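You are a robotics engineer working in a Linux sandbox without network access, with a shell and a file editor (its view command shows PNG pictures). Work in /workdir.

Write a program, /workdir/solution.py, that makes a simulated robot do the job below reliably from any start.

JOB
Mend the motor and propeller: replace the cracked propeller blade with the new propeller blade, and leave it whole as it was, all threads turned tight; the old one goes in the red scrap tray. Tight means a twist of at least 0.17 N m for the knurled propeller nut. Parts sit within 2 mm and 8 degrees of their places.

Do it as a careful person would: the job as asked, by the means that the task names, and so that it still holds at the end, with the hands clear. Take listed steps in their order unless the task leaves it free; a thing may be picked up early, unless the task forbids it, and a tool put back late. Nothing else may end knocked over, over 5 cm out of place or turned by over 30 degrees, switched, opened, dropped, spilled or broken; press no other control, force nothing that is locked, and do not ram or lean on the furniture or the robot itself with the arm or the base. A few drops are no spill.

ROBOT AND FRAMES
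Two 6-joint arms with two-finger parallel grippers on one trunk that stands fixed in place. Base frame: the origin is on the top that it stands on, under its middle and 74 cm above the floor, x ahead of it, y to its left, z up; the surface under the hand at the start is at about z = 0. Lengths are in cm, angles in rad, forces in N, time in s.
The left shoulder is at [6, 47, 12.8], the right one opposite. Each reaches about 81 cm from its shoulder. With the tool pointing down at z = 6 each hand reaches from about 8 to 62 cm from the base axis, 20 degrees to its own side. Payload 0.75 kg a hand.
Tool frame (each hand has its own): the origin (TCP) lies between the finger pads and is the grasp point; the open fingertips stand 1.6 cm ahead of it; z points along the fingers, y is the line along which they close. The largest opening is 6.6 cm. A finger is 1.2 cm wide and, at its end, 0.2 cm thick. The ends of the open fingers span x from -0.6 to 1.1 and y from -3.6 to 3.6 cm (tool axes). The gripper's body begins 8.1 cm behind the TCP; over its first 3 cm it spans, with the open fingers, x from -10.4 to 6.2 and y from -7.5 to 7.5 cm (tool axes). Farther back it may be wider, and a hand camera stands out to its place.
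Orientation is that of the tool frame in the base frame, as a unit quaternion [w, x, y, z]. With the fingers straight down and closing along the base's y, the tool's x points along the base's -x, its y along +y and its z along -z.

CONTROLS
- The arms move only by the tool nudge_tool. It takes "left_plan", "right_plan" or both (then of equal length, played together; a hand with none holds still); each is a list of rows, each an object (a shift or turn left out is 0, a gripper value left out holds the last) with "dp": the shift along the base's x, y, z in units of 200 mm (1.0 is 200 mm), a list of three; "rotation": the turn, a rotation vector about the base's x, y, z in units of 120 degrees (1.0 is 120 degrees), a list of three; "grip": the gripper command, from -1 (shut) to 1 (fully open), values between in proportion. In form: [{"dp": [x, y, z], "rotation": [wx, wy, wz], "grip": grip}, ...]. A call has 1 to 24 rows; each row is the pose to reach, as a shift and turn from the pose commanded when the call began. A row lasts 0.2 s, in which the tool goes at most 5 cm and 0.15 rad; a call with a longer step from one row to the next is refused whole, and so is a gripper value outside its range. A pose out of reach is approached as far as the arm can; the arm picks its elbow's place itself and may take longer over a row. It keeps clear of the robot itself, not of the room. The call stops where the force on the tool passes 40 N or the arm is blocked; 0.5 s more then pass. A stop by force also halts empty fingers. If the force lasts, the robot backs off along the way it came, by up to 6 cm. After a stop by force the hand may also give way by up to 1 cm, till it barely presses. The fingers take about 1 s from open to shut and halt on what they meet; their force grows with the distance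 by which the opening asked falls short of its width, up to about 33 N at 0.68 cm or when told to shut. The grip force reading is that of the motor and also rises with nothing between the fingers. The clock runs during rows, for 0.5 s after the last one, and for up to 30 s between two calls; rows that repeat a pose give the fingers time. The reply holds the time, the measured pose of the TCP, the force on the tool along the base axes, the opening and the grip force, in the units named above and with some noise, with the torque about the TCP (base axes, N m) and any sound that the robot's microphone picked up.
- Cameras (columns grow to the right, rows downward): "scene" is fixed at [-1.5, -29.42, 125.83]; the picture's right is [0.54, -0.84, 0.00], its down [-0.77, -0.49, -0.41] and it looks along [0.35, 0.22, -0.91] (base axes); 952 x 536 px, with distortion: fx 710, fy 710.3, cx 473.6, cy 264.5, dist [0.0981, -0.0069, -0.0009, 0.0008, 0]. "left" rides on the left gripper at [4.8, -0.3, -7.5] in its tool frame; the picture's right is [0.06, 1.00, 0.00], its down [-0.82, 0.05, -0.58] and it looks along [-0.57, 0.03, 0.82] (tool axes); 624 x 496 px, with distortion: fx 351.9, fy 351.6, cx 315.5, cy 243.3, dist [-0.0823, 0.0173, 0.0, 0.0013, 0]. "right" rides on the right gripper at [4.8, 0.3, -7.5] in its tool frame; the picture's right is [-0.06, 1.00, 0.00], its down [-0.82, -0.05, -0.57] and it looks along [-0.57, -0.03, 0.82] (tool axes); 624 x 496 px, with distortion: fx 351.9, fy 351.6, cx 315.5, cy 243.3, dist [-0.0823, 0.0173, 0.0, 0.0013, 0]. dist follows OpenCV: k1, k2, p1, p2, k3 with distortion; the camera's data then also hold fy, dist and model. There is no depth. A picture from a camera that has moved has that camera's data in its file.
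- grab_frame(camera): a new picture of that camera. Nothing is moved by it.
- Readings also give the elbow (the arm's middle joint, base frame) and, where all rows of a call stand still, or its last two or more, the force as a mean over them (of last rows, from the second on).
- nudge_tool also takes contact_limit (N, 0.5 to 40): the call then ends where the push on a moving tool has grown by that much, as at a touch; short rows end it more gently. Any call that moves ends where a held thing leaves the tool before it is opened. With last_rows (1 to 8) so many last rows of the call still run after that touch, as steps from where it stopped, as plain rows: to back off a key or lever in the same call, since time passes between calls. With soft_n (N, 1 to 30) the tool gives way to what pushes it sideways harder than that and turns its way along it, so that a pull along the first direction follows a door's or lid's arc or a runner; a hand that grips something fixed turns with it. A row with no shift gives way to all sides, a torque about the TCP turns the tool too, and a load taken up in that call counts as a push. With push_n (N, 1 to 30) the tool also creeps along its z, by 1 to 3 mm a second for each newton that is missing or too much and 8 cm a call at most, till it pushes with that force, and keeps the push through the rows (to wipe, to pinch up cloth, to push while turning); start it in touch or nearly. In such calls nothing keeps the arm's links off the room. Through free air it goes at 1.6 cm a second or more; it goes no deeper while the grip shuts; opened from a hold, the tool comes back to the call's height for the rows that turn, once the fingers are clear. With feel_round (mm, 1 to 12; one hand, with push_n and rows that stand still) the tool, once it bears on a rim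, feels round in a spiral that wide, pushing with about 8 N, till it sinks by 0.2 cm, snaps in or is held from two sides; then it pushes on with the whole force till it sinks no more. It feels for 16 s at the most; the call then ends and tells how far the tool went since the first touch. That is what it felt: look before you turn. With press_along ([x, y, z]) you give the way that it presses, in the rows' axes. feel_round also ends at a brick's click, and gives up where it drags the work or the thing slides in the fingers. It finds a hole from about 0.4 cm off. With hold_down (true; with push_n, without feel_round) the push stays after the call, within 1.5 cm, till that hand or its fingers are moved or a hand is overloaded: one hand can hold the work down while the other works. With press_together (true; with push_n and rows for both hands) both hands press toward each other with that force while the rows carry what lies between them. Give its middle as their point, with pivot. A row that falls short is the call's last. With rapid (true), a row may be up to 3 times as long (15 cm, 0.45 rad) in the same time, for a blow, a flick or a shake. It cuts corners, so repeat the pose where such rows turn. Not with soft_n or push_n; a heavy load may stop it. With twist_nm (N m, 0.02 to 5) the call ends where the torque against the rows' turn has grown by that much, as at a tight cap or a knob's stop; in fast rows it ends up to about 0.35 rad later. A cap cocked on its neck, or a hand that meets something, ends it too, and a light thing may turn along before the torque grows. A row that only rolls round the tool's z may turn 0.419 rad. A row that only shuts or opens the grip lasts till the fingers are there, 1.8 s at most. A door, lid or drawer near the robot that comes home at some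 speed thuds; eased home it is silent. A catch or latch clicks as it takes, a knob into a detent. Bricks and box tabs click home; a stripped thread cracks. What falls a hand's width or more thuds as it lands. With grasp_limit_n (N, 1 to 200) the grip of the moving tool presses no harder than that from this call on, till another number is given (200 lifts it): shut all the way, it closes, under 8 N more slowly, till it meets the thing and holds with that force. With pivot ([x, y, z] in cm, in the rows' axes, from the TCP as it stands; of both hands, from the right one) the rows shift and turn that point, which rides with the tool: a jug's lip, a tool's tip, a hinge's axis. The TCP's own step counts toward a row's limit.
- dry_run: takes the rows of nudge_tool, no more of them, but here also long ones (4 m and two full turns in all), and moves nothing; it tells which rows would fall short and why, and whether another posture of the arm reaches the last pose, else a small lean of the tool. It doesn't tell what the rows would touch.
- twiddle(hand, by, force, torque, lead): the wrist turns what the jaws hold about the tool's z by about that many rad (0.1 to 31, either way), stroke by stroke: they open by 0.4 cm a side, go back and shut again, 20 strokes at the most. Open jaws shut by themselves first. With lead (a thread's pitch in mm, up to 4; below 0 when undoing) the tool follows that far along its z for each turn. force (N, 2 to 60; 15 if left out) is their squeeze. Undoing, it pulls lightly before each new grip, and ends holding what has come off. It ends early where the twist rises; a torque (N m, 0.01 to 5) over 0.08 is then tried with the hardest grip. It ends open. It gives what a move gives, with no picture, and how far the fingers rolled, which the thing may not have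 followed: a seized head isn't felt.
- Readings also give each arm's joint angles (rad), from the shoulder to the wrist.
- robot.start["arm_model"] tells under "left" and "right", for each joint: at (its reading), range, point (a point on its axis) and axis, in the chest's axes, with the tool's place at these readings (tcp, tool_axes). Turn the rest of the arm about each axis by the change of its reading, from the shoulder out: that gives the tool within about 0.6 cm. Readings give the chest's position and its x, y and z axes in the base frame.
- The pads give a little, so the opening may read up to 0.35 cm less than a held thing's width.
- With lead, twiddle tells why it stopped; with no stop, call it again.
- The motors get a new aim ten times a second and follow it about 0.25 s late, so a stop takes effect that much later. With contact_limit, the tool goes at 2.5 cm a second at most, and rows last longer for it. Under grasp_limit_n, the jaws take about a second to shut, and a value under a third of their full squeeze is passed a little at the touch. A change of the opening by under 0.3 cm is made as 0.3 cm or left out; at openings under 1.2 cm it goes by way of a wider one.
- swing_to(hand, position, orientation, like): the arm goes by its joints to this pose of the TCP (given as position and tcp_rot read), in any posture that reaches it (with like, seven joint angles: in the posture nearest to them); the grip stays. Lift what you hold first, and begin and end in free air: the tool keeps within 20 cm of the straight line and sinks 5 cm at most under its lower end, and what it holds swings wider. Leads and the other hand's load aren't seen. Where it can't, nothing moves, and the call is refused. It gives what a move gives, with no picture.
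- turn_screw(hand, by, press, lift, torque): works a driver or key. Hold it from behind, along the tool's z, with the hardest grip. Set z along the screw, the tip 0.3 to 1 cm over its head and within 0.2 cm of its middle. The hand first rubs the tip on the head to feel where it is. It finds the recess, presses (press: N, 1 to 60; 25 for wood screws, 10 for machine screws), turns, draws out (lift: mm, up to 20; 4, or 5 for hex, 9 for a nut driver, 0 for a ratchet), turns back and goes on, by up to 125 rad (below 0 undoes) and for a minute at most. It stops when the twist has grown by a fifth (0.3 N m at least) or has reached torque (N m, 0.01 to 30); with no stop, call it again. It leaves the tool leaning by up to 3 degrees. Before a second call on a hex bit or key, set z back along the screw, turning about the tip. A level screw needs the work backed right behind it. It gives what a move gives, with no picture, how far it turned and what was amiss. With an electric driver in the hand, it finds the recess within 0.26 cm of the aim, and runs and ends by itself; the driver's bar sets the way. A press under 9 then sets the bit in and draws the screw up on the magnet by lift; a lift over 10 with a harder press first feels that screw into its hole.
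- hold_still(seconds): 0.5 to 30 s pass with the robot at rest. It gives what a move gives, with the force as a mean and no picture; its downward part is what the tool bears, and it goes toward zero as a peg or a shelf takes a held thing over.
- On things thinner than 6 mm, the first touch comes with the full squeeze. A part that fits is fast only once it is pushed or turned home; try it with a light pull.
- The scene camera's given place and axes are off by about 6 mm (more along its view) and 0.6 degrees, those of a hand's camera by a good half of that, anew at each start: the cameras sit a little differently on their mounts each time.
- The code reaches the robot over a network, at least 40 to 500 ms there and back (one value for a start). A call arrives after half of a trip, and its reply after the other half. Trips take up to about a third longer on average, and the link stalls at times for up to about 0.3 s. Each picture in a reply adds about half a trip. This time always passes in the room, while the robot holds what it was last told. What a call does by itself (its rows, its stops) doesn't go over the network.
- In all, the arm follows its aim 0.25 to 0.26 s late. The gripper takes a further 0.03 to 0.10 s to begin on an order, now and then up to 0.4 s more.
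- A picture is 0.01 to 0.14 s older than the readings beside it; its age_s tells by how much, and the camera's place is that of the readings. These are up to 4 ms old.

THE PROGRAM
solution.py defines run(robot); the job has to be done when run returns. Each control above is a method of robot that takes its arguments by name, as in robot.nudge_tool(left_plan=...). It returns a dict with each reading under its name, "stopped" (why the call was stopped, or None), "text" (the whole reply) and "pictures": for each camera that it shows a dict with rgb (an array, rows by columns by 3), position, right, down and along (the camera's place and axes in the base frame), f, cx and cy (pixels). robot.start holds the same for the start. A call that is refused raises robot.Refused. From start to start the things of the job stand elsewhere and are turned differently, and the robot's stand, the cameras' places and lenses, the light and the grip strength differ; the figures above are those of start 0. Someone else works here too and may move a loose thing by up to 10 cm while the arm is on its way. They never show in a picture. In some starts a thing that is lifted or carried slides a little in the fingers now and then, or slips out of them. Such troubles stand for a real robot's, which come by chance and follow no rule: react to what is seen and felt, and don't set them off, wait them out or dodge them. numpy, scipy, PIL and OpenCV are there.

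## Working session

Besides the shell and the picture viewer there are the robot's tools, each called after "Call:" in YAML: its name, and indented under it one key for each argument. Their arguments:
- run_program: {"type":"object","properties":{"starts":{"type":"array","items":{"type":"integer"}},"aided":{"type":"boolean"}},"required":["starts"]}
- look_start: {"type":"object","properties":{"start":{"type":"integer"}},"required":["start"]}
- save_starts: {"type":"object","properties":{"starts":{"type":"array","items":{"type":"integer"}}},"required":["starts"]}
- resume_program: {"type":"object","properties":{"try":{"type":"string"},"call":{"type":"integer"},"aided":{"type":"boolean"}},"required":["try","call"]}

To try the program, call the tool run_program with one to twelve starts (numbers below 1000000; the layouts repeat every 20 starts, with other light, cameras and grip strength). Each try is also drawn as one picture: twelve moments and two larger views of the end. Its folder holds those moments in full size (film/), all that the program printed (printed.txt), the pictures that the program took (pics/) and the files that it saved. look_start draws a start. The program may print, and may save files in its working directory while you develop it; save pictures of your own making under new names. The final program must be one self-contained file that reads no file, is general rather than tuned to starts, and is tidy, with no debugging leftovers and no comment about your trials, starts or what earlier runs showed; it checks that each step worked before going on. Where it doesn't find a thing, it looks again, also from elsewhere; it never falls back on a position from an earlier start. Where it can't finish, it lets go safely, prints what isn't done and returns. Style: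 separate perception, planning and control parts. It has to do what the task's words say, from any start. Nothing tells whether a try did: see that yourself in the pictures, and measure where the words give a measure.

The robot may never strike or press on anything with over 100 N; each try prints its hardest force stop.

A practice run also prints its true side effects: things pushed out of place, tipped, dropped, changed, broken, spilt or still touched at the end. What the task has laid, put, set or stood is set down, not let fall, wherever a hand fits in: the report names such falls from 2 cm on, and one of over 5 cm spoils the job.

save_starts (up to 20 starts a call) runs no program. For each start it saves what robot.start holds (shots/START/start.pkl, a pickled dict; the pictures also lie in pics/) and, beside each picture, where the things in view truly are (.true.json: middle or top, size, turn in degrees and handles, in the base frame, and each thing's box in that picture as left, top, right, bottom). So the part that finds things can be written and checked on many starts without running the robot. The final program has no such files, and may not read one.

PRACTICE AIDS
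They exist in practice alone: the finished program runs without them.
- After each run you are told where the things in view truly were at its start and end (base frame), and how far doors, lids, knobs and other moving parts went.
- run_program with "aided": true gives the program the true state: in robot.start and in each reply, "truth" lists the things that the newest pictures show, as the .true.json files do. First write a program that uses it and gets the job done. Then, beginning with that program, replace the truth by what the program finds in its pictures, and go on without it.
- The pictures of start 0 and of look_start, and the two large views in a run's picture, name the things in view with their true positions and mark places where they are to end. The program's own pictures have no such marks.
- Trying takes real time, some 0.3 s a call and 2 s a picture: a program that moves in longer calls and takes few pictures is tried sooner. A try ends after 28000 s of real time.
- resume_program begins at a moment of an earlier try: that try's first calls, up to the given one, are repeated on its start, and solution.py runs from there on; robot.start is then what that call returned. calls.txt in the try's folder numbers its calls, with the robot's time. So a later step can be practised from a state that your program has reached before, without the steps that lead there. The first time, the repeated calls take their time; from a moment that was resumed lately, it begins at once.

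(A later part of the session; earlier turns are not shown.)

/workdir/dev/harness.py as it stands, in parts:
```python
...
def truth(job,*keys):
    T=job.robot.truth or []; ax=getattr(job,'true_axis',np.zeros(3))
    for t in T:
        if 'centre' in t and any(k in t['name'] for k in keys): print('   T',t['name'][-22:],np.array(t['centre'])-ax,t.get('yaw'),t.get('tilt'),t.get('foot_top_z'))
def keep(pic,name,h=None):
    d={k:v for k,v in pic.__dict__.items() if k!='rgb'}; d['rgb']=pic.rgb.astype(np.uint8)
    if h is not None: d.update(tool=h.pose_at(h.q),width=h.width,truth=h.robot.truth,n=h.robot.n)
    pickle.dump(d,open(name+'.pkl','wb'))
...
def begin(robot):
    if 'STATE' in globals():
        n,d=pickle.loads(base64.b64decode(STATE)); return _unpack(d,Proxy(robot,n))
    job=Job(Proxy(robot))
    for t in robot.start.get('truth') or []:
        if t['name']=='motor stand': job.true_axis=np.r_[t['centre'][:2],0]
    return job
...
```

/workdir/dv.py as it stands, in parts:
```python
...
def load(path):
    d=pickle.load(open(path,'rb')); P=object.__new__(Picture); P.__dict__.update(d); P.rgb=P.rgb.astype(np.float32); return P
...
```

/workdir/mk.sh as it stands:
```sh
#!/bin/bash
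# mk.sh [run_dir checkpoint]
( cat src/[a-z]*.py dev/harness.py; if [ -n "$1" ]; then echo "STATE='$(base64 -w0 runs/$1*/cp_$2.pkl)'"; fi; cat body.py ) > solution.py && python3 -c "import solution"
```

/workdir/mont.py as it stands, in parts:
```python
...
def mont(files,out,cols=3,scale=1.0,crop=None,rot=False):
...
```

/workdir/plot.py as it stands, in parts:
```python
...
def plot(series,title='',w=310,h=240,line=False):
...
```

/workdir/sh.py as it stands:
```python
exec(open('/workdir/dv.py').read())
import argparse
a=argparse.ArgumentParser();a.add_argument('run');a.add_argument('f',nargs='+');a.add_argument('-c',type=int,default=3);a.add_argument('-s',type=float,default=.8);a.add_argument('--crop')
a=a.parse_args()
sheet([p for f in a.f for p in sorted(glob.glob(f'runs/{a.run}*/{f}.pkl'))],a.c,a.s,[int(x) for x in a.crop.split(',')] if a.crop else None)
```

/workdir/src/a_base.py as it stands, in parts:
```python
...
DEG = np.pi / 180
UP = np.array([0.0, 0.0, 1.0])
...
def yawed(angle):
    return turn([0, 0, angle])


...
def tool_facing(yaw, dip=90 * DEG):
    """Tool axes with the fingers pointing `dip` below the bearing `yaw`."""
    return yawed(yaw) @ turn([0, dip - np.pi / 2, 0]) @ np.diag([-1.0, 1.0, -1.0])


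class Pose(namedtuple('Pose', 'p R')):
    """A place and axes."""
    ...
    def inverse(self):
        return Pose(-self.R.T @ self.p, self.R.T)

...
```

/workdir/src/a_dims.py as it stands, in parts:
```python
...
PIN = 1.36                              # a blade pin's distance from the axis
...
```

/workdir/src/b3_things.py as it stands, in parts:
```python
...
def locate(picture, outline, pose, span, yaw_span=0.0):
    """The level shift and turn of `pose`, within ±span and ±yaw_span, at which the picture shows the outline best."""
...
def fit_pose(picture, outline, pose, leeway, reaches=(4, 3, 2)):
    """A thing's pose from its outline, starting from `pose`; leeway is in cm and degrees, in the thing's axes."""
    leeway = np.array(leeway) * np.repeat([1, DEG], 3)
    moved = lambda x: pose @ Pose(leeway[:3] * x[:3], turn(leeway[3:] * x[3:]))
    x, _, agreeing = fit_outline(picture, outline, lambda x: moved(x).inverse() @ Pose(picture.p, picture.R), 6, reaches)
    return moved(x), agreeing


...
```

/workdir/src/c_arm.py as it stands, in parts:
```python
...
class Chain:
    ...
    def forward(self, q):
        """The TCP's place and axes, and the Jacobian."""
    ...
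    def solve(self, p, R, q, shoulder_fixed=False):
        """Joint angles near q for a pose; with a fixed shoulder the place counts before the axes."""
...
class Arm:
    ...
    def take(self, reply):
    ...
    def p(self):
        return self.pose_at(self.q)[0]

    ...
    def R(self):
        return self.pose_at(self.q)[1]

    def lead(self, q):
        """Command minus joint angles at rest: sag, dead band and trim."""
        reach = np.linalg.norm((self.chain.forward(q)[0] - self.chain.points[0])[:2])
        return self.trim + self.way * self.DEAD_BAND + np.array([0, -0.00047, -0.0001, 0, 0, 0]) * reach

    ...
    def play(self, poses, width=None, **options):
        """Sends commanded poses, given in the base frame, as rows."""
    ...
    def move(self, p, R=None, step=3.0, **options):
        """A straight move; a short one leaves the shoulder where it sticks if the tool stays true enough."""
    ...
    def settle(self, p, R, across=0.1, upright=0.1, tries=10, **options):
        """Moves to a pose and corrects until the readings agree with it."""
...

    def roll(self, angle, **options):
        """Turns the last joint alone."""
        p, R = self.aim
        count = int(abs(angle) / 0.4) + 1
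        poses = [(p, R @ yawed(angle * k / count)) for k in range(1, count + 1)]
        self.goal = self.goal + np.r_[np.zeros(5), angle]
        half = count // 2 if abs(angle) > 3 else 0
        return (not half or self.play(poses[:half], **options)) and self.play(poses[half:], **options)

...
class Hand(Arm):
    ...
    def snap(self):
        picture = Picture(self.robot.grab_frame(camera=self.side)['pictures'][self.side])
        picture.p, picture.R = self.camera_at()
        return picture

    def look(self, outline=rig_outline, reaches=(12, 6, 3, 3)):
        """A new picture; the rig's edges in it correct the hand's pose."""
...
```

```bash
cd /workdir; cat > body.py <<'E'
def run(robot):
    job=begin(robot); L,R=job.left,job.right
    tool=lambda: Pose(R.p,R.R)
    held=Pose(np.array([1.205,0,1.235]),tool_facing(0,103.2*DEG).T)
    hub=Pose(np.array([-0.03,-0.1,9.84]),yawed(183*DEG))
    aim=lambda out,up,y=0: hub@Pose(np.array([PIN+out,y,up]),np.eye(3))@held.inverse()
    blade=lambda: (hub.inverse()@tool()@held).p-[PIN,0,0]
    R.take(robot.start)
    R.move(*aim(0,4)); R.settle(*aim(0,4))
    cmd=R.chain.solve(*R.aim,R.q); log=[]
    def go(tag,dq,rows=2):
        nonlocal cmd
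        cmd=cmd+np.array(dq)/1000; R.play([R.chain.forward(cmd)[:2]]*rows); rec(tag)
    def rec(tag):
        print(f'{tag:6s}',blade(),R.force.round(1),'lead',((cmd-R.q)*1000).round(1),'q',((R.q-q0)*1000).round(1))
    def hold(s):
        R.take(job.robot.hold_still(seconds=s)); rec('hold')
    q0=R.q.copy(); rec('start'); hold(3); hold(3)
    J=R.chain.forward(R.q)[2]; print(J[:3].round(1))
    s=-np.sign(J[2,1])
    for k in range(14): go('down',[0,4*s,0,0,0,0])
    hold(2); hold(4)
    for k in range(14): go('up',[0,-4*s,0,0,0,0])
    hold(2); hold(4)
    for d in (5,5,-5,-5,-5,5,2,2,-2,-2): go('w5',[0,0,0,0,d,0])
    for d in (5,5,-5,-5,-5,5,2,2,-2,-2): go('w4',[0,0,0,d,0,0])
E
./mk.sh 028 over
```

```text
(no output)
```

Call:
resume_program:
  try: "028_start0"
  call: 419
  aided: true

```text
start 0: the program ran to its end; ended at 521 s after 65 calls; force stops 0; side effects: prop blade is still touched; picture: runs/031_start0/film.png
truly, at the start (base frame, cm): black cross mount middle [33.0, -1.5, 4.8], turned -90.0 degrees; red motor bell middle [33.0, -1.5, 8.8], turned -90.0 degrees; silver drive collar middle [33.0, -1.5, 8.2], turned -90.0 degrees; grey propeller hub middle [33.0, -1.5, 9.2], turned 180.0 degrees; propeller blade middle [41.5, 16.4, 1.5], turned -90.0 degrees; propeller blade middle [36.1, -6.8, 9.3], turned -60.0 degrees; propeller blade middle [36.1, 3.8, 9.3], turned 60.0 degrees; blue hub plate middle [33.0, -1.5, 10.1], turned -90.0 degrees; white spinner back plate middle [33.0, -1.5, 10.9], turned -90.0 degrees; orange spinner middle [33.0, -1.5, 13.3], turned -90.0 degrees; cracked propeller blade middle [26.9, -1.5, 9.3], turned -180.0 degrees; red scrap tray top [45.5, -20.5, 1.6], turned 90.0 degrees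; motor stand middle [33.0, -1.5, 3.0], turned -90.0 degrees; red scrap tray middle [45.5, -20.5, 2.3], turned -90.0 degrees; motor building board middle [37.0, -1.5, 0.6], turned -90.0 degrees; blue club t-shirt middle [30.0, -48.2, 5.3], its own corners (two of the hem, then the upper outer ends) [[42.1, -46.1, 5.5], [41.7, -52.6, 5.0], [33.0, -55.3, 5.1], [33.5, -41.0, 5.3]], the middle of its top edge [42.6, -48.2, 4.9], 27% lying open
truly, at the end (base frame, cm): black cross mount middle [33.0, -1.6, 4.8], turned -90.0 degrees; red motor bell middle [33.0, -1.7, 8.8], turned -92.0 degrees; silver drive collar middle [33.0, -1.7, 8.2], turned -90.0 degrees; grey propeller hub middle [32.9, -1.7, 9.2], turned -177.0 degrees; propeller blade middle [26.9, -2.2, 12.6], turned -177.0 degrees; propeller blade middle [36.1, -6.9, 9.0], turned -59.0 degrees; propeller blade middle [35.8, 3.7, 9.1], turned 62.0 degrees; blue hub plate middle [31.1, -17.3, 1.6], turned -150.0 degrees; white spinner back plate middle [23.5, -16.3, 1.7], turned -152.0 degrees; brass washer middle [34.9, -25.3, 1.5], turned -154.0 degrees; knurled propeller nut middle [30.2, -25.5, 1.8], turned -79.0 degrees; orange spinner middle [23.4, -25.6, 3.7], turned -150.0 degrees; cracked propeller blade middle [45.3, -20.6, 1.9], turned 89.0 degrees; red scrap tray top [45.1, -20.6, 1.6], turned 90.0 degrees; motor stand middle [33.0, -1.6, 3.0], turned -90.0 degrees; motor building board middle [37.0, -1.6, 0.6], turned -90.0 degrees
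d [ -0.9 -42.3  -6.    1.5  -1.6   1.1] q [ 0.3 20.3 -3.6 -9.   5.2 -5.8]
w5     [-0.15  0.17  3.06] [5.  9.8 1. ] lead [ -0.8 -40.8  -6.3   1.5   2.3   1.3] q [ 0.3 18.9 -3.2 -9.   6.3 -6. ]
w5     [-0.12  0.26  3.06] [ 2.4  5.6 -0.7] lead [ -1.  -38.5 -10.2   2.4   7.    1. ] q [  0.4  16.6   0.6 -10.    6.6  -5.7]
w5     [-0.12  0.25  3.03] [ 4.3 10.5  0.5] lead [ -0.7 -37.6 -12.7   1.6   5.4   1. ] q [ 0.1 15.7  3.1 -9.1  3.2 -5.7]
w5     [-0.12  0.24  3.07] [ 0.1 -1.7 -4.2] lead [ -1.  -35.4 -15.5   2.5   3.6   0.3] q [  0.5  13.5   5.9 -10.   -0.   -5. ]
w5     [-0.13  0.23  3.11] [ 1.4  2.2 -1.3] lead [ -0.9 -35.8 -13.5   2.5  -2.9   0.6] q [  0.4  13.9   3.9 -10.    1.5  -5.3]
w5     [-0.16  0.24  3.12] [ 3.1  6.1 -0.4] lead [  0.8 -35.2 -13.6  -0.4   2.8   2.7] q [-1.4 13.2  4.1 -7.1  0.9 -7.4]
w5     [-0.16  0.24  3.09] [5.2 9.6 1.1] lead [  0.8 -35.3 -14.5  -0.4   5.7   2.6] q [-1.4 13.4  4.9 -7.2 -0.1 -7.2]
w5     [-0.15  0.24  3.1 ] [ 4.1 10.1  1.1] lead [  0.6 -35.1 -14.5  -0.4   7.4   2.4] q [-1.2 13.1  4.9 -7.2  0.2 -7.1]
w5     [-0.14  0.24  3.13] [ 1.2  3.  -2.2] lead [ -0.3 -34.1 -15.5   1.5   6.3   1.2] q [-0.3 12.2  6.  -9.  -0.7 -5.9]
w5     [-0.14  0.24  3.16] [ 1.9  4.6 -0.5] lead [ -0.3 -34.  -14.7   1.5   3.4   1.3] q [-0.3 12.1  5.1 -9.   0.2 -6. ]
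w4     [-0.08  0.21  3.18] [ 0.   0.1 -3.9] lead [ -0.6 -33.3 -14.7   3.8   3.6   1.4] q [-0.  11.3  5.2 -6.3  0.1 -6.1]
w4     [0.02 0.14 3.19] [-1.1 -1.  -2. ] lead [ -1.8 -32.9 -14.4   6.2   3.6   0.5] q [ 1.3 11.   4.8 -3.7 -0.  -5.2]
w4     [0.05 0.12 3.22] [-0.5  0.8 -2.3] lead [ -1.4 -32.4 -14.1  -1.7   3.6   1.3] q [ 0.9 10.5  4.5 -0.8 -0.  -6. ]
w4     [-0.08  0.17  3.3 ] [ 2.3  4.  -0.9] lead [ -0.5 -32.9 -11.4  -2.2   1.6   2. ] q [-0.  11.   1.8 -5.3  2.  -6.7]
w4     [-0.18  0.14  3.34] [4.  9.1 1.4] lead [ -1.5 -30.8 -15.   -0.8   8.5   1.6] q [  0.9   8.9   5.4 -11.7  -4.9  -6.3]
w4     [-0.16  0.18  3.29] [3.9 7.3 0.4] lead [ -1.2 -31.3 -15.6   3.3   7.    2.1] q [  0.6   9.4   6.1 -10.8  -3.4  -6.8]
w4     [-0.13  0.18  3.27] [2.2 6.  0.8] lead [ -0.5 -30.4 -17.2   2.6   8.5   0.9] q [-0.1  8.5  7.6 -8.1 -4.9 -5.6]
w4     [-0.13  0.18  3.28] [2.3 3.9 0. ] lead [ -0.5 -30.4 -16.9   4.6   8.2   1. ] q [-0.1  8.4  7.4 -8.1 -4.6 -5.7]
w4     [-0.13  0.18  3.3 ] [ 0.8  4.2 -0.8] lead [ -0.5 -30.3 -16.4   2.6   7.6   1.1] q [-0.1  8.4  6.8 -8.1 -4.  -5.8]
w4     [-0.14  0.18  3.32] [-0.2  1.3 -1.2] lead [ -0.3 -30.4 -15.6   0.5   6.9   1.4] q [-0.3  8.5  6.  -8.1 -3.3 -6.1]
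```

```bash
cd /workdir; head -44 runs/031*/printed.txt
```

```text
start  [-0.02  0.06  3.9 ] [-0.1  1.2 -0.9] lead [ -0.6 -21.9  -9.6  -7.5   3.6  -4.7] q [0. 0. 0. 0. 0. 0.]
hold   [-0.12  0.09  3.96] [1.4 1.7 0.5] lead [ -1.1 -22.4  -8.1  -0.6   2.2   2.1] q [ 0.5  0.4 -1.5 -6.9  1.5 -6.8]
hold   [-0.12  0.1   3.98] [ 0.8  1.7 -0.4] lead [ -1.  -22.   -8.1  -0.7   1.8   2.3] q [ 0.5  0.  -1.5 -6.9  1.8 -7. ]
[[-44.5   0.9  -9.4 -17.7  -8.2  -0. ]
 [ 24.3   1.9 -19.8   8.2 -18.2   0. ]
 [  0.  -50.6 -31.7  -2.8  -1.7  -0. ]]
down   [-0.11  0.11  3.97] [0.8 2.1 1.8] lead [ -1.1 -17.5  -9.3  -0.6   2.4   2.1] q [ 0.6 -0.5 -0.3 -6.9  1.2 -6.8]
down   [-0.1   0.14  3.96] [-1.6 -3.9 -1.6] lead [ -0.8 -14.7  -7.1  -1.6  -1.2   2.9] q [ 0.2  0.7 -2.5 -5.9  4.8 -7.6]
down   [-0.09  0.13  3.87] [2.5 4.4 1.9] lead [ -1.  -10.8  -9.9  -1.5   1.7   2.3] q [ 0.4  0.8  0.3 -6.   1.9 -6.9]
down   [-0.11  0.14  3.8 ] [0.5 2.1 1.9] lead [ -0.5  -7.  -11.9  -1.5   3.9   2.4] q [-0.   1.   2.4 -6.  -0.3 -7.1]
down   [-0.05  0.26  3.67] [-2.2 -3.8 -1.2] lead [ -1.4  -4.7 -13.2   0.4  -1.3   1.4] q [ 0.9  2.8  3.6 -8.   4.9 -6.1]
down   [-0.13  0.11  3.69] [-0.2 -1.7  1. ] lead [ -1.6  -1.8 -11.5   1.4   5.3   0.7] q [ 1.   3.9  1.9 -8.9 -1.7 -5.4]
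down   [-0.13  0.15  3.31] [-4.1 -9.  -2.3] lead [-1.1 -7.  -8.2  0.5 -0.5  1.3] q [ 0.5 13.  -1.4 -8.   4.1 -6. ]
down   [-0.13  0.14  3.29] [-1.  -2.6  0.1] lead [ -0.8  -2.  -10.1  -0.4   2.3   1.5] q [ 0.2 12.   0.6 -7.1  1.3 -6.2]
down   [-0.12  0.15  2.88] [-2.9 -5.7 -1.3] lead [-1.9 -7.1 -8.7  2.6 -0.1 -0.4] q [  1.4  21.2  -0.9 -10.1   3.7  -4.3]
down   [-0.09  0.13  2.73] [-3.7 -7.3 -1.4] lead [-1.6 -6.6 -7.1 -0.1 -1.6  0.2] q [ 1.  24.7 -2.4 -7.4  5.2 -4.9]
down   [-0.11  0.11  2.7 ] [1.4 1.3 3.3] lead [ -1.8  -1.7 -10.1   0.8   3.1  -0.5] q [ 1.2 23.8  0.6 -8.4  0.5 -4.2]
down   [-0.15  0.12  2.59] [ 0.5 -1.5  0.6] lead [-1.6 -1.1 -8.2  2.6  1.1  1.4] q [  1.1  27.2  -1.4 -10.1   2.5  -6.1]
down   [-0.11  0.18  2.13] [-3.5 -5.5 -1.3] lead [ -2.3  -5.  -10.    3.6  -0.2  -0.1] q [  1.8  35.    0.4 -11.1   3.8  -4.6]
down   [-0.11  0.17  1.97] [-0.8 -1.7  1.6] lead [-1.9 -4.3 -9.7  2.7  0.2  0.2] q [  1.3  38.3   0.1 -10.2   3.5  -4.9]
hold   [-0.11  0.17  1.93] [-1. -2.  1.] lead [ -1.9  -4.4 -10.7   2.7   1.4   0. ] q [  1.3  38.5   1.2 -10.3   2.2  -4.7]
hold   [-0.14  0.18  1.87] [-0.5 -1.7  1.6] lead [-1.7 -6.6 -9.2  3.6  0.2  0.1] q [  1.2  40.7  -0.4 -11.2   3.4  -4.8]
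up     [-0.13  0.2   1.89] [-3.9 -8.5 -1.8] lead [ -1.  -10.3  -8.5   1.8  -1.6   1.3] q [ 0.5 40.4 -1.1 -9.3  5.2 -6. ]
up     [-0.08  0.11  1.88] [0.4 0.4 0.8] lead [ -0.5 -14.9  -7.1  -3.7  -0.5   2.5] q [-0.1 40.9 -2.5 -3.8  4.1 -7.2]
up     [-0.12  0.13  1.9 ] [-2.7 -3.2 -1.8] lead [ -1.4 -18.8  -7.3   0.9  -0.5   1. ] q [ 0.8 40.9 -2.3 -8.4  4.1 -5.7]
up     [-0.13  0.14  1.9 ] [1.7 2.3 0.7] lead [ -1.2 -23.   -7.    0.9  -0.6   1.2] q [ 0.6 41.  -2.6 -8.4  4.2 -5.9]
up     [-0.14  0.15  1.91] [ 1.1  2.  -0.2] lead [ -0.9 -26.7  -7.    0.8  -0.7   1.5] q [ 0.3 40.8 -2.5 -8.4  4.4 -6.2]
up     [-0.16  0.16  1.9 ] [3.8 7.1 0.7] lead [ -1.2 -30.1  -8.9   2.7   1.4   0.8] q [  0.6  40.2  -0.6 -10.2   2.3  -5.5]
up     [-0.13  0.24  1.89] [-0.2 -1.8 -2.6] lead [ -1.  -34.3  -8.6   2.7  -3.3   1.2] q [  0.5  40.3  -1.  -10.2   6.9  -5.9]
up     [-0.15  0.18  1.93] [ 3.3  5.5 -1.2] lead [ -1.1 -36.8 -10.2   2.7   1.3   0.9] q [  0.5  38.8   0.6 -10.2   2.3  -5.6]
up     [-0.15  0.2   1.97] [-0.1 -1.6 -3.5] lead [ -0.7 -42.4  -5.7   1.7  -4.4   0. ] q [ 0.1 40.4 -3.9 -9.3  8.  -4.7]
up     [-0.15  0.19  2.03] [ 0.6  0.5 -3.8] lead [ -1.1 -44.3  -7.6   2.6  -1.7   1.3] q [  0.5  38.4  -2.  -10.1   5.4  -6. ]
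up     [-0.21  0.06  2.47] [4.8 9.6 1.3] lead [ -0.7 -39.5  -8.3   1.8   5.4  -0.1] q [ 0.2 29.6 -1.3 -9.3 -1.7 -4.6]
up     [-0.21  0.06  2.49] [ 1.7  4.8 -2.4] lead [ -0.7 -43.4  -7.8   1.7   4.7   0. ] q [ 0.2 29.5 -1.8 -9.3 -1.1 -4.7]
up     [-0.19  0.14  2.69] [ 2.3  5.1 -0.6] lead [ -0.4 -43.4  -7.6   1.6   0.7   0.9] q [-0.2 25.5 -1.9 -9.2  2.9 -5.6]
up     [-0.18  0.17  2.72] [ 1.2  1.7 -3. ] lead [  0.4 -47.1  -6.6  -0.4  -1.5   2.1] q [-0.9 25.2 -3.  -7.1  5.1 -6.8]
hold   [-0.17  0.14  2.85] [ 1.2  2.3 -2.7] lead [ -0.4 -45.1  -6.1   0.6  -1.3   1.5] q [-0.2 23.2 -3.4 -8.2  4.9 -6.2]
hold   [-0.16  0.14  3.  ] [2.9 6.6 0. ] lead [ -0.9 -42.3  -6.    1.5  -1.6   1.1] q [ 0.3 20.3 -3.6 -9.   5.2 -5.8]
w5     [-0.15  0.17  3.06] [5.  9.8 1. ] lead [ -0.8 -40.8  -6.3   1.5   2.3   1.3] q [ 0.3 18.9 -3.2 -9.   6.3 -6. ]
w5     [-0.12  0.26  3.06] [ 2.4  5.6 -0.7] lead [ -1.  -38.5 -10.2   2.4   7.    1. ] q [  0.4  16.6   0.6 -10.    6.6  -5.7]
w5     [-0.12  0.25  3.03] [ 4.3 10.5  0.5] lead [ -0.7 -37.6 -12.7   1.6   5.4   1. ] q [ 0.1 15.7  3.1 -9.1  3.2 -5.7]
w5     [-0.12  0.24  3.07] [ 0.1 -1.7 -4.2] lead [ -1.  -35.4 -15.5   2.5   3.6   0.3] q [  0.5  13.5   5.9 -10.   -0.   -5. ]
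w5     [-0.13  0.23  3.11] [ 1.4  2.2 -1.3] lead [ -0.9 -35.8 -13.5   2.5  -2.9   0.6] q [  0.4  13.9   3.9 -10.    1.5  -5.3]
w5     [-0.16  0.24  3.12] [ 3.1  6.1 -0.4] lead [  0.8 -35.2 -13.6  -0.4   2.8   2.7] q [-1.4 13.2  4.1 -7.1  0.9 -7.4]
```

```bash
cd /workdir; cat > body.py <<'E'
def run(robot):
    job=begin(robot); L,R=job.left,job.right
    tool=lambda: Pose(R.p,R.R)
    held=Pose(np.array([1.205,0,1.235]),tool_facing(0,103.2*DEG).T)
    hub=Pose(np.array([-0.03,-0.1,9.84]),yawed(183*DEG))
    aim=lambda out,up,y=0: hub@Pose(np.array([PIN+out,y,up]),np.eye(3))@held.inverse()
    blade=lambda: (hub.inverse()@tool()@held).p-[PIN,0,0]
    R.take(robot.start)
    R.move(*aim(0,4)); R.settle(*aim(0,4))
    cmd=R.chain.solve(*R.aim,R.q); log=[]
    def rec(tag): log.append((tag,cmd.copy(),R.q.copy(),R.force,R.moment,blade(),job.robot.t))
    def go(tag,dq,rows=2):
        nonlocal cmd
        cmd=cmd+np.array(dq)/1000; R.play([R.chain.forward(cmd)[:2]]*rows); rec(tag)
    for k in range(60): go('tiny',[0,0.1*(-1)**k,0,0,0,0])
    for k in range(40): go('w5',[0,0,0,0,10*(k%10==0)*(-1)**(k//10)+0.1*(-1)**k,0])
    for k in range(30): go('long',[0,0.1*(-1)**k,0,0,0,0],12)
    for k in range(30):
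        R.play([R.chain.forward(cmd+np.array([0,d,0,0,0,0]))[:2] for d in (0.01,0.02,0.01,0,0)]); rec('loop')
    pickle.dump(log,open('log.pkl','wb'))
E
./mk.sh 028 over; cat plot.py
```

```text
import cv2,numpy as np
COL=[(200,60,0),(0,0,220),(0,150,0),(150,0,150),(0,140,220),(90,90,90)]
def plot(series,title='',w=310,h=240,line=False):
    im=np.full((h,w,3),255,np.uint8)
    X=np.concatenate([np.asarray(s[0],float) for s in series]);Y=np.concatenate([np.asarray(s[1],float) for s in series])
    x0,x1,y0,y1=X.min(),X.max()+1e-9,Y.min(),Y.max()+1e-9
    f=lambda x,y:(int(35+(x-x0)/(x1-x0)*(w-45)),int(h-18-(y-y0)/(y1-y0)*(h-40)))
    if x0<0<x1: cv2.line(im,f(0,y0),f(0,y1),(200,200,200))
    if y0<0<y1: cv2.line(im,f(x0,0),f(x1,0),(200,200,200))
    for k,s in enumerate(series):
        P=[f(x,y) for x,y in zip(s[0],s[1])]
        for p in P: cv2.circle(im,p,2,COL[k%6],-1)
        if line:
            for a,b in zip(P,P[1:]): cv2.line(im,a,b,COL[k%6])
    T=lambda t,p:cv2.putText(im,t,p,cv2.FONT_HERSHEY_SIMPLEX,0.4,(0,0,0),1)
    T(title,(60,12));T('%.3g'%y1,(0,28));T('%.3g'%y0,(0,h-18));T('%.3g'%x0,(30,h-4));T('%.3g'%x1,(w-40,h-4))
    return im
```

Call:
resume_program:
  try: "028_start0"
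  call: 419
  aided: true

```text
start 0: the program ran to its end; ended at 679 s after 166 calls; force stops 0; side effects: prop blade is still touched; picture: runs/032_start0/film.png
truly, at the start (base frame, cm): black cross mount middle [33.0, -1.5, 4.8], turned -90.0 degrees; red motor bell middle [33.0, -1.5, 8.8], turned -90.0 degrees; silver drive collar middle [33.0, -1.5, 8.2], turned -90.0 degrees; grey propeller hub middle [33.0, -1.5, 9.2], turned 180.0 degrees; propeller blade middle [41.5, 16.4, 1.5], turned -90.0 degrees; propeller blade middle [36.1, -6.8, 9.3], turned -60.0 degrees; propeller blade middle [36.1, 3.8, 9.3], turned 60.0 degrees; blue hub plate middle [33.0, -1.5, 10.1], turned -90.0 degrees; white spinner back plate middle [33.0, -1.5, 10.9], turned -90.0 degrees; orange spinner middle [33.0, -1.5, 13.3], turned -90.0 degrees; cracked propeller blade middle [26.9, -1.5, 9.3], turned -180.0 degrees; red scrap tray top [45.5, -20.5, 1.6], turned 90.0 degrees; motor stand middle [33.0, -1.5, 3.0], turned -90.0 degrees; red scrap tray middle [45.5, -20.5, 2.3], turned -90.0 degrees; motor building board middle [37.0, -1.5, 0.6], turned -90.0 degrees; blue club t-shirt middle [30.0, -48.2, 5.3], its own corners (two of the hem, then the upper outer ends) [[42.1, -46.1, 5.5], [41.7, -52.6, 5.0], [33.0, -55.3, 5.1], [33.5, -41.0, 5.3]], the middle of its top edge [42.6, -48.2, 4.9], 27% lying open
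truly, at the end (base frame, cm): black cross mount middle [33.0, -1.6, 4.8], turned -90.0 degrees; red motor bell middle [33.0, -1.7, 8.8], turned -92.0 degrees; silver drive collar middle [33.0, -1.7, 8.2], turned -90.0 degrees; grey propeller hub middle [32.9, -1.7, 9.2], turned -177.0 degrees; propeller blade middle [26.8, -2.1, 13.0], turned -178.0 degrees; propeller blade middle [36.1, -6.9, 9.0], turned -59.0 degrees; propeller blade middle [35.8, 3.7, 9.1], turned 62.0 degrees; blue hub plate middle [31.1, -17.3, 1.6], turned -150.0 degrees; white spinner back plate middle [23.5, -16.3, 1.7], turned -152.0 degrees; brass washer middle [34.9, -25.3, 1.5], turned -154.0 degrees; knurled propeller nut middle [30.2, -25.5, 1.8], turned -79.0 degrees; orange spinner middle [23.4, -25.6, 3.7], turned -150.0 degrees; cracked propeller blade middle [45.3, -20.6, 1.9], turned 89.0 degrees; red scrap tray top [45.1, -20.6, 1.6], turned 90.0 degrees; motor stand middle [33.0, -1.6, 3.0], turned -90.0 degrees; motor building board middle [37.0, -1.6, 0.6], turned -90.0 degrees
```

```bash
cd /workdir; python3 - <<'E'
exec(open('dv.py').read())
log=pickle.load(open(glob.glob('runs/032*/log.pkl')[0],'rb'))
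cmd,q,F,M,b=[np.array([l[i] for l in log]) for i in range(1,6)]; n=np.arange(len(log))
ims=[plot([(n,(q[:,j]-q[0,j])*1000),(n,(cmd[:,j]-cmd[0,j])*1000)],f'q{j}',520,220,True) for j in range(6)]
ims+=[plot([(n,b[:,j])],'xyz'[j],520,220,True) for j in range(3)]
ims+=[plot([(n,F[:,j])],'F'+'xyz'[j],520,220,True) for j in range(3)]
mont(ims,'tmp/m.png',3)
E
```

```text
(no output)
```

View /workdir/tmp/m.png

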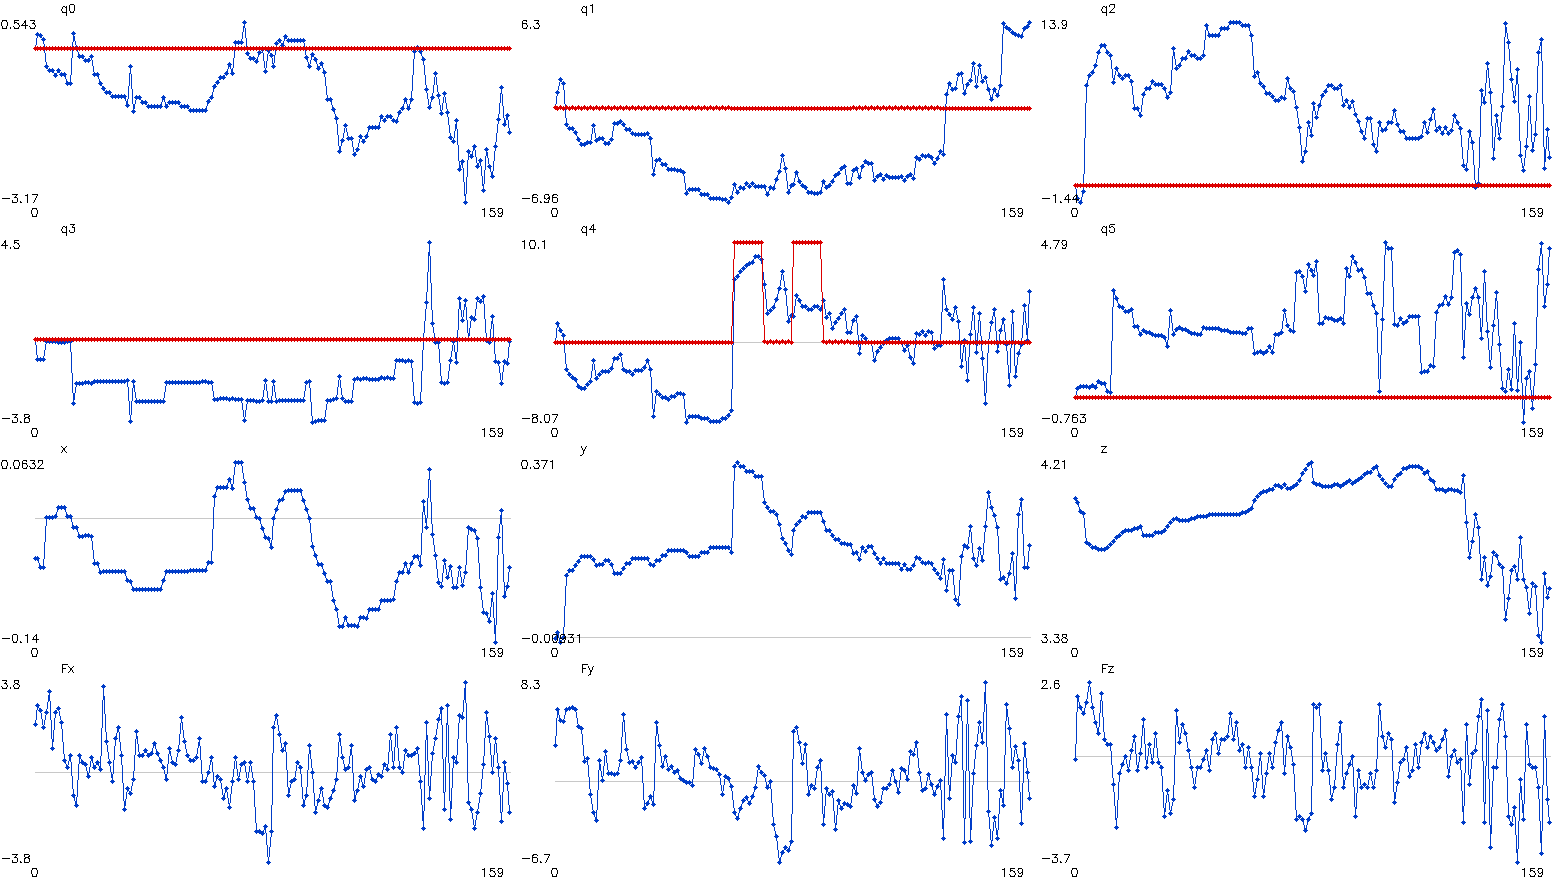

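```bash
cd /workdir; python3 - <<'E'
s=open('/workdir/src/c_arm.py').read()
s=s.replace('''    def roll(self, angle''','''    def ease_down(self, p, across, press, calls=30):
        """Lowers the TCP to p with the shoulder alone, while the wrist keeps it over p.

        Gives up, and returns False, when the shoulder's command is `press` past the point where it should move.
        """
        command = self.chain.solve(*self.aim, self.q)
        for _ in range(calls):
            error = yawed(self.errors[8]) @ (p - self.p)
            slope = self.chain.forward(self.q + self.errors[:6])[2]
            slack = self.lead(self.q)[1] - self.trim[1] - self.way[1] * self.DEAD_BAND[1] + 0.017 - (command - self.q)[1]
            TRACE(self, error, slack)
            if error[2] > 0 or slack < -press:
                break
            command[3:5] += np.clip(0.6 * np.linalg.solve(slope[:2, 3:5], error[:2]), -0.01, 0.01)
            if np.linalg.norm(error[:2]) < across:
                command[1] += 0.005 + max(slack - 0.005, 0)
            if not self.play([self.chain.forward(command)[:2]] * 2):
                break
        self.goal = self.q.copy()
        return self.p[2] < p[2]

    def roll(self, angle''')
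open('/workdir/src/c_arm.py','w').write(s)
E
cat > body.py <<'E'
def nearest_blade(job,near):
    T=job.robot.truth; st=job.true_axis
    c=[(np.array(t['centre'])-st,t['yaw'],t['tilt'],t['foot_top_z']) for t in T if t['name']=='propeller blade']
    return min(c,key=lambda b:np.linalg.norm(b[0][:2]-near[:2]))
LOG=[]
def TRACE(h,e,s): LOG.append(f'({e[0]*100:.0f},{e[1]*100:.0f},{-e[2]*100:.0f}|{s*1000:.0f})')
def run(robot):
    job=begin(robot); L,R=job.left,job.right
    tool=lambda: Pose(R.p,R.R)
    held=Pose(np.array([1.205,0,1.235]),tool_facing(0,103.2*DEG).T)
    hub=Pose(np.array([-0.03,-0.1,9.84]),yawed(183*DEG))
    aim=lambda out,up,y=0: hub@Pose(np.array([PIN+out,y,up]),np.eye(3))@held.inverse()
    blade=lambda: (hub.inverse()@tool()@held).p-[PIN,0,0]
    R.take(robot.start)
    for k,(x,y) in enumerate([(0,0),(0,0),(0,0),(0.2,0),(0,0.2),(0,0),(0,0)]):
        R.settle(*aim(x,1.4,y),across=0.12,upright=0.2); LOG.clear()
        ok=R.ease_down(aim(x,0.5,y).p,0.06,0.02); print(k,ok,blade(),R.force,''.join(LOG)); P=R.snap(); keep(P,f'k{k}',R); truth(job,'propeller hub')
        R.move(R.p+1.5*UP,learn=False)
        R.settle(*aim(1.3,1.6),across=0.3,upright=0.4); P=R.look()
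        hub,a=fit_pose(P,hub_outline,locate(P,hub_outline,hub,0.3,12*DEG),(0.2,0.2,0.03,0.1,0.1,5)); hub=Pose(hub.p,yawed(hub.yaw))
        q,b=fit_pose(P,blade_outline,locate(P,root_outline,tool()@held,0.3),(0.2,0.2,0.05,1,3,2)); held=tool().inverse()@q
        print('  hub',hub.p,round(hub.yaw/DEG,1),'held',held.p)
E
./mk.sh 028 over
```

```text
(no output)
```

Call:
resume_program:
  try: "028_start0"
  call: 419
  aided: true

```text
start 0: the program ran to its end; ended at 590 s after 166 calls; force stops 0; side effects: prop blade is still touched; picture: runs/033_start0/film.png
truly, at the start (base frame, cm): black cross mount middle [33.0, -1.5, 4.8], turned -90.0 degrees; red motor bell middle [33.0, -1.5, 8.8], turned -90.0 degrees; silver drive collar middle [33.0, -1.5, 8.2], turned -90.0 degrees; grey propeller hub middle [33.0, -1.5, 9.2], turned 180.0 degrees; propeller blade middle [41.5, 16.4, 1.5], turned -90.0 degrees; propeller blade middle [36.1, -6.8, 9.3], turned -60.0 degrees; propeller blade middle [36.1, 3.8, 9.3], turned 60.0 degrees; blue hub plate middle [33.0, -1.5, 10.1], turned -90.0 degrees; white spinner back plate middle [33.0, -1.5, 10.9], turned -90.0 degrees; orange spinner middle [33.0, -1.5, 13.3], turned -90.0 degrees; cracked propeller blade middle [26.9, -1.5, 9.3], turned -180.0 degrees; red scrap tray top [45.5, -20.5, 1.6], turned 90.0 degrees; motor stand middle [33.0, -1.5, 3.0], turned -90.0 degrees; red scrap tray middle [45.5, -20.5, 2.3], turned -90.0 degrees; motor building board middle [37.0, -1.5, 0.6], turned -90.0 degrees; blue club t-shirt middle [30.0, -48.2, 5.3], its own corners (two of the hem, then the upper outer ends) [[42.1, -46.1, 5.5], [41.7, -52.6, 5.0], [33.0, -55.3, 5.1], [33.5, -41.0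, 5.3]], the middle of its top edge [42.6, -48.2, 4.9], 27% lying open
truly, at the end (base frame, cm): black cross mount middle [33.0, -1.6, 4.8], turned -90.0 degrees; red motor bell middle [33.0, -1.7, 8.8], turned -91.0 degrees; silver drive collar middle [33.0, -1.7, 8.2], turned -89.0 degrees; grey propeller hub middle [33.0, -1.6, 9.2], turned -175.0 degrees; propeller blade middle [25.9, -3.3, 11.2], turned -168.0 degrees; propeller blade middle [37.2, -5.5, 5.4], turned -29.0 degrees; propeller blade middle [35.0, 3.0, 5.7], turned 65.0 degrees; blue hub plate middle [31.1, -17.3, 1.6], turned -150.0 degrees; white spinner back plate middle [23.5, -16.3, 1.7], turned -152.0 degrees; brass washer middle [34.9, -25.3, 1.5], turned -154.0 degrees; knurled propeller nut middle [30.2, -25.5, 1.8], turned -79.0 degrees; orange spinner middle [23.4, -25.6, 3.7], turned -150.0 degrees; cracked propeller blade middle [45.3, -20.6, 1.9], turned 89.0 degrees; red scrap tray top [45.1, -20.6, 1.6], turned 90.0 degrees; motor stand middle [33.0, -1.6, 3.0], turned -90.0 degrees; motor building board middle [37.0, -1.5, 0.6], turned -90.0 degrees
05|1)(4,-3,87|1)(5,-9,86|-4)(1,-8,75|-4)(1,-7,73|-3)(-2,-1,68|-3)(4,9,42|-2)(4,9,41|-2)(3,5,27|-1)(3,5,26|-1)(3,5,26|-1)(-2,-11,23|5)(-3,-11,23|5)(-3,-10,21|5)(-1,7,24|5)(-1,7,24|5)(-1,6,23|5)(-1,6,23|5)(-1,-13,20|7)(2,-8,7|5)(2,-6,5|5)(-8,3,4|6)(1,9,3|6)(1,9,4|6)(2,6,1|6)
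   T grey propeller hub [-0.1 -0.2  9.2] -176.0 0 [8.6, 9.8]
  hub [-0.03 -0.14  9.86] -174.8 held [1.21 0.   1.23]
1 True [0.02 0.03 0.49] [-2.3 -5.  -0.9] (-10,2,98|16)(2,-6,99|13)(3,-9,99|14)(4,-9,98|14)(7,1,76|15)(8,2,76|14)(8,1,79|14)(9,3,81|14)(-8,9,88|15)(-5,6,90|14)(12,-2,88|13)(5,-8,91|14)(3,0,92|14)(-2,-4,95|-1)(-3,1,69|0)(-8,-8,66|-5)(-7,-7,60|-3)(6,14,44|-1)(7,12,44|-1)(-1,-12,42|-2)(3,4,40|-1)(-2,1,30|-2)(-7,-11,22|-5)(2,1,-0|-2)
   T grey propeller hub [-0.1 -0.3  9.2] -174.0 1 [8.6, 9.9]
  hub [-0.02 -0.15  9.87] -173.0 held [ 1.2  -0.    1.24]
2 True [-0.06 -0.04  0.49] [-0.8 -2.   3.2] (6,-2,76|18)(5,-3,79|18)(-7,1,82|-0)(-3,1,77|1)(-3,-0,77|-4)(1,3,33|-1)(-0,3,31|-5)(-6,-7,-0|-4)
   T grey propeller hub [ 0.  -0.2  9.2] -173.0 0 [8.6, 9.8]
  hub [ 0.   -0.15  9.87] -171.0 held [ 1.19 -0.    1.25]
3 False [0.22 0.01 0.65] [-3.7 -3.  10.2] (1,7,73|15)(-1,4,75|15)(-2,-3,76|-1)(-1,-8,67|0)(-3,-8,68|0)(-4,-8,68|0)(-3,2,74|2)(-4,-0,72|-2)(-7,-5,46|-1)(-3,-6,42|-1)(-2,-5,37|-1)(0,-1,27|-3)(2,-2,25|-8)(2,-5,22|-13)(3,0,22|-18)(2,-0,16|-23)
   T grey propeller hub [-0.1 -0.2  9.2] -171.0 3 [8.5, 9.9]
  hub [ 0.03 -0.13  9.87] -169.9 held [ 1.16 -0.    1.23]
4 False [-0.02  0.12  0.63] [-0.4  3.1 16.4] (8,8,80|18)(0,-0,81|18)(-3,-3,76|1)(1,-3,72|-5)(1,5,34|-0)(-2,3,28|-4)(-5,-2,25|-4)(-4,-5,24|-10)(-6,-6,23|-10)(-6,-0,22|-10)(-5,-0,21|-15)(-3,-5,18|-18)(-1,-10,14|-21)
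   T grey propeller hub [ 0.  -0.2  9.2] -170.0 3 [8.5, 9.9]
  hub [ 0.03 -0.11  9.88] -169.8 held [ 1.13 -0.    1.21]
5 True [-0.04 -0.02  0.44] [-1.5 -2.3  0.1] (-4,9,89|17)(-5,7,89|17)(-3,5,91|16)(5,-10,85|2)(5,-9,83|2)(2,-0,77|1)(-2,10,62|-0)(-2,9,62|0)(-1,8,62|-1)(5,-5,60|0)(3,-14,59|0)(4,-2,56|1)(3,-3,29|2)(2,1,2|2)(-2,-9,0|-2)(-4,-4,-5|-2)
   T grey propeller hub [ 0.1 -0.2  9.2] -169.0 0 [8.6, 9.8]
  hub [ 0.02 -0.11  9.86] -168.0 held [ 1.12 -0.    1.2 ]
6 True [0.04 0.08 0.45] [0.4 1.1 2.2] (4,-6,95|16)(-20,-3,94|17)(-5,5,89|15)(-5,5,90|15)(-5,5,91|15)(-4,6,93|15)(-2,5,94|16)(1,-20,92|2)(-2,-17,89|0)(8,8,85|1)(8,9,75|3)(4,2,80|4)(1,-2,80|0)(-5,-1,55|-0)(-4,-1,47|-5)(-3,3,18|-6)(1,7,-4|-9)
   T grey propeller hub [ 0.  -0.3  9.2] -166.0 1 [8.6, 9.9]
  hub [-0.04 -0.06  9.83] -174.5 held [ 1.13 -0.    1.2 ]
```

```bash
cd /workdir; head -12 runs/033*/printed.txt; python3 sh.py 033 k0 k1 k2 k3 k4 k5 k6 -c 4 -s 2.2 --crop 230,20,420,230
```

```text
0 False [-0.   -0.01  0.49] [0.6 0.2 3.3] (-6,3,92|14)(-7,2,95|13)(-8,1,97|14)(-6,1,99|13)(-5,-0,100|13)(0,2,105|1)(4,-3,87|1)(5,-9,86|-4)(1,-8,75|-4)(1,-7,73|-3)(-2,-1,68|-3)(4,9,42|-2)(4,9,41|-2)(3,5,27|-1)(3,5,26|-1)(3,5,26|-1)(-2,-11,23|5)(-3,-11,23|5)(-3,-10,21|5)(-1,7,24|5)(-1,7,24|5)(-1,6,23|5)(-1,6,23|5)(-1,-13,20|7)(2,-8,7|5)(2,-6,5|5)(-8,3,4|6)(1,9,3|6)(1,9,4|6)(2,6,1|6)
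   T grey propeller hub [-0.1 -0.2  9.2] -176.0 0 [8.6, 9.8]
  hub [-0.03 -0.14  9.86] -174.8 held [1.21 0.   1.23]
1 True [0.02 0.03 0.49] [-2.3 -5.  -0.9] (-10,2,98|16)(2,-6,99|13)(3,-9,99|14)(4,-9,98|14)(7,1,76|15)(8,2,76|14)(8,1,79|14)(9,3,81|14)(-8,9,88|15)(-5,6,90|14)(12,-2,88|13)(5,-8,91|14)(3,0,92|14)(-2,-4,95|-1)(-3,1,69|0)(-8,-8,66|-5)(-7,-7,60|-3)(6,14,44|-1)(7,12,44|-1)(-1,-12,42|-2)(3,4,40|-1)(-2,1,30|-2)(-7,-11,22|-5)(2,1,-0|-2)
   T grey propeller hub [-0.1 -0.3  9.2] -174.0 1 [8.6, 9.9]
  hub [-0.02 -0.15  9.87] -173.0 held [ 1.2  -0.    1.24]
2 True [-0.06 -0.04  0.49] [-0.8 -2.   3.2] (6,-2,76|18)(5,-3,79|18)(-7,1,82|-0)(-3,1,77|1)(-3,-0,77|-4)(1,3,33|-1)(-0,3,31|-5)(-6,-7,-0|-4)
   T grey propeller hub [ 0.  -0.2  9.2] -173.0 0 [8.6, 9.8]
  hub [ 0.   -0.15  9.87] -171.0 held [ 1.19 -0.    1.25]
3 False [0.22 0.01 0.65] [-3.7 -3.  10.2] (1,7,73|15)(-1,4,75|15)(-2,-3,76|-1)(-1,-8,67|0)(-3,-8,68|0)(-4,-8,68|0)(-3,2,74|2)(-4,-0,72|-2)(-7,-5,46|-1)(-3,-6,42|-1)(-2,-5,37|-1)(0,-1,27|-3)(2,-2,25|-8)(2,-5,22|-13)(3,0,22|-18)(2,-0,16|-23)
   T grey propeller hub [-0.1 -0.2  9.2] -171.0 3 [8.5, 9.9]
  hub [ 0.03 -0.13  9.87] -169.9 held [ 1.16 -0.    1.23]
```

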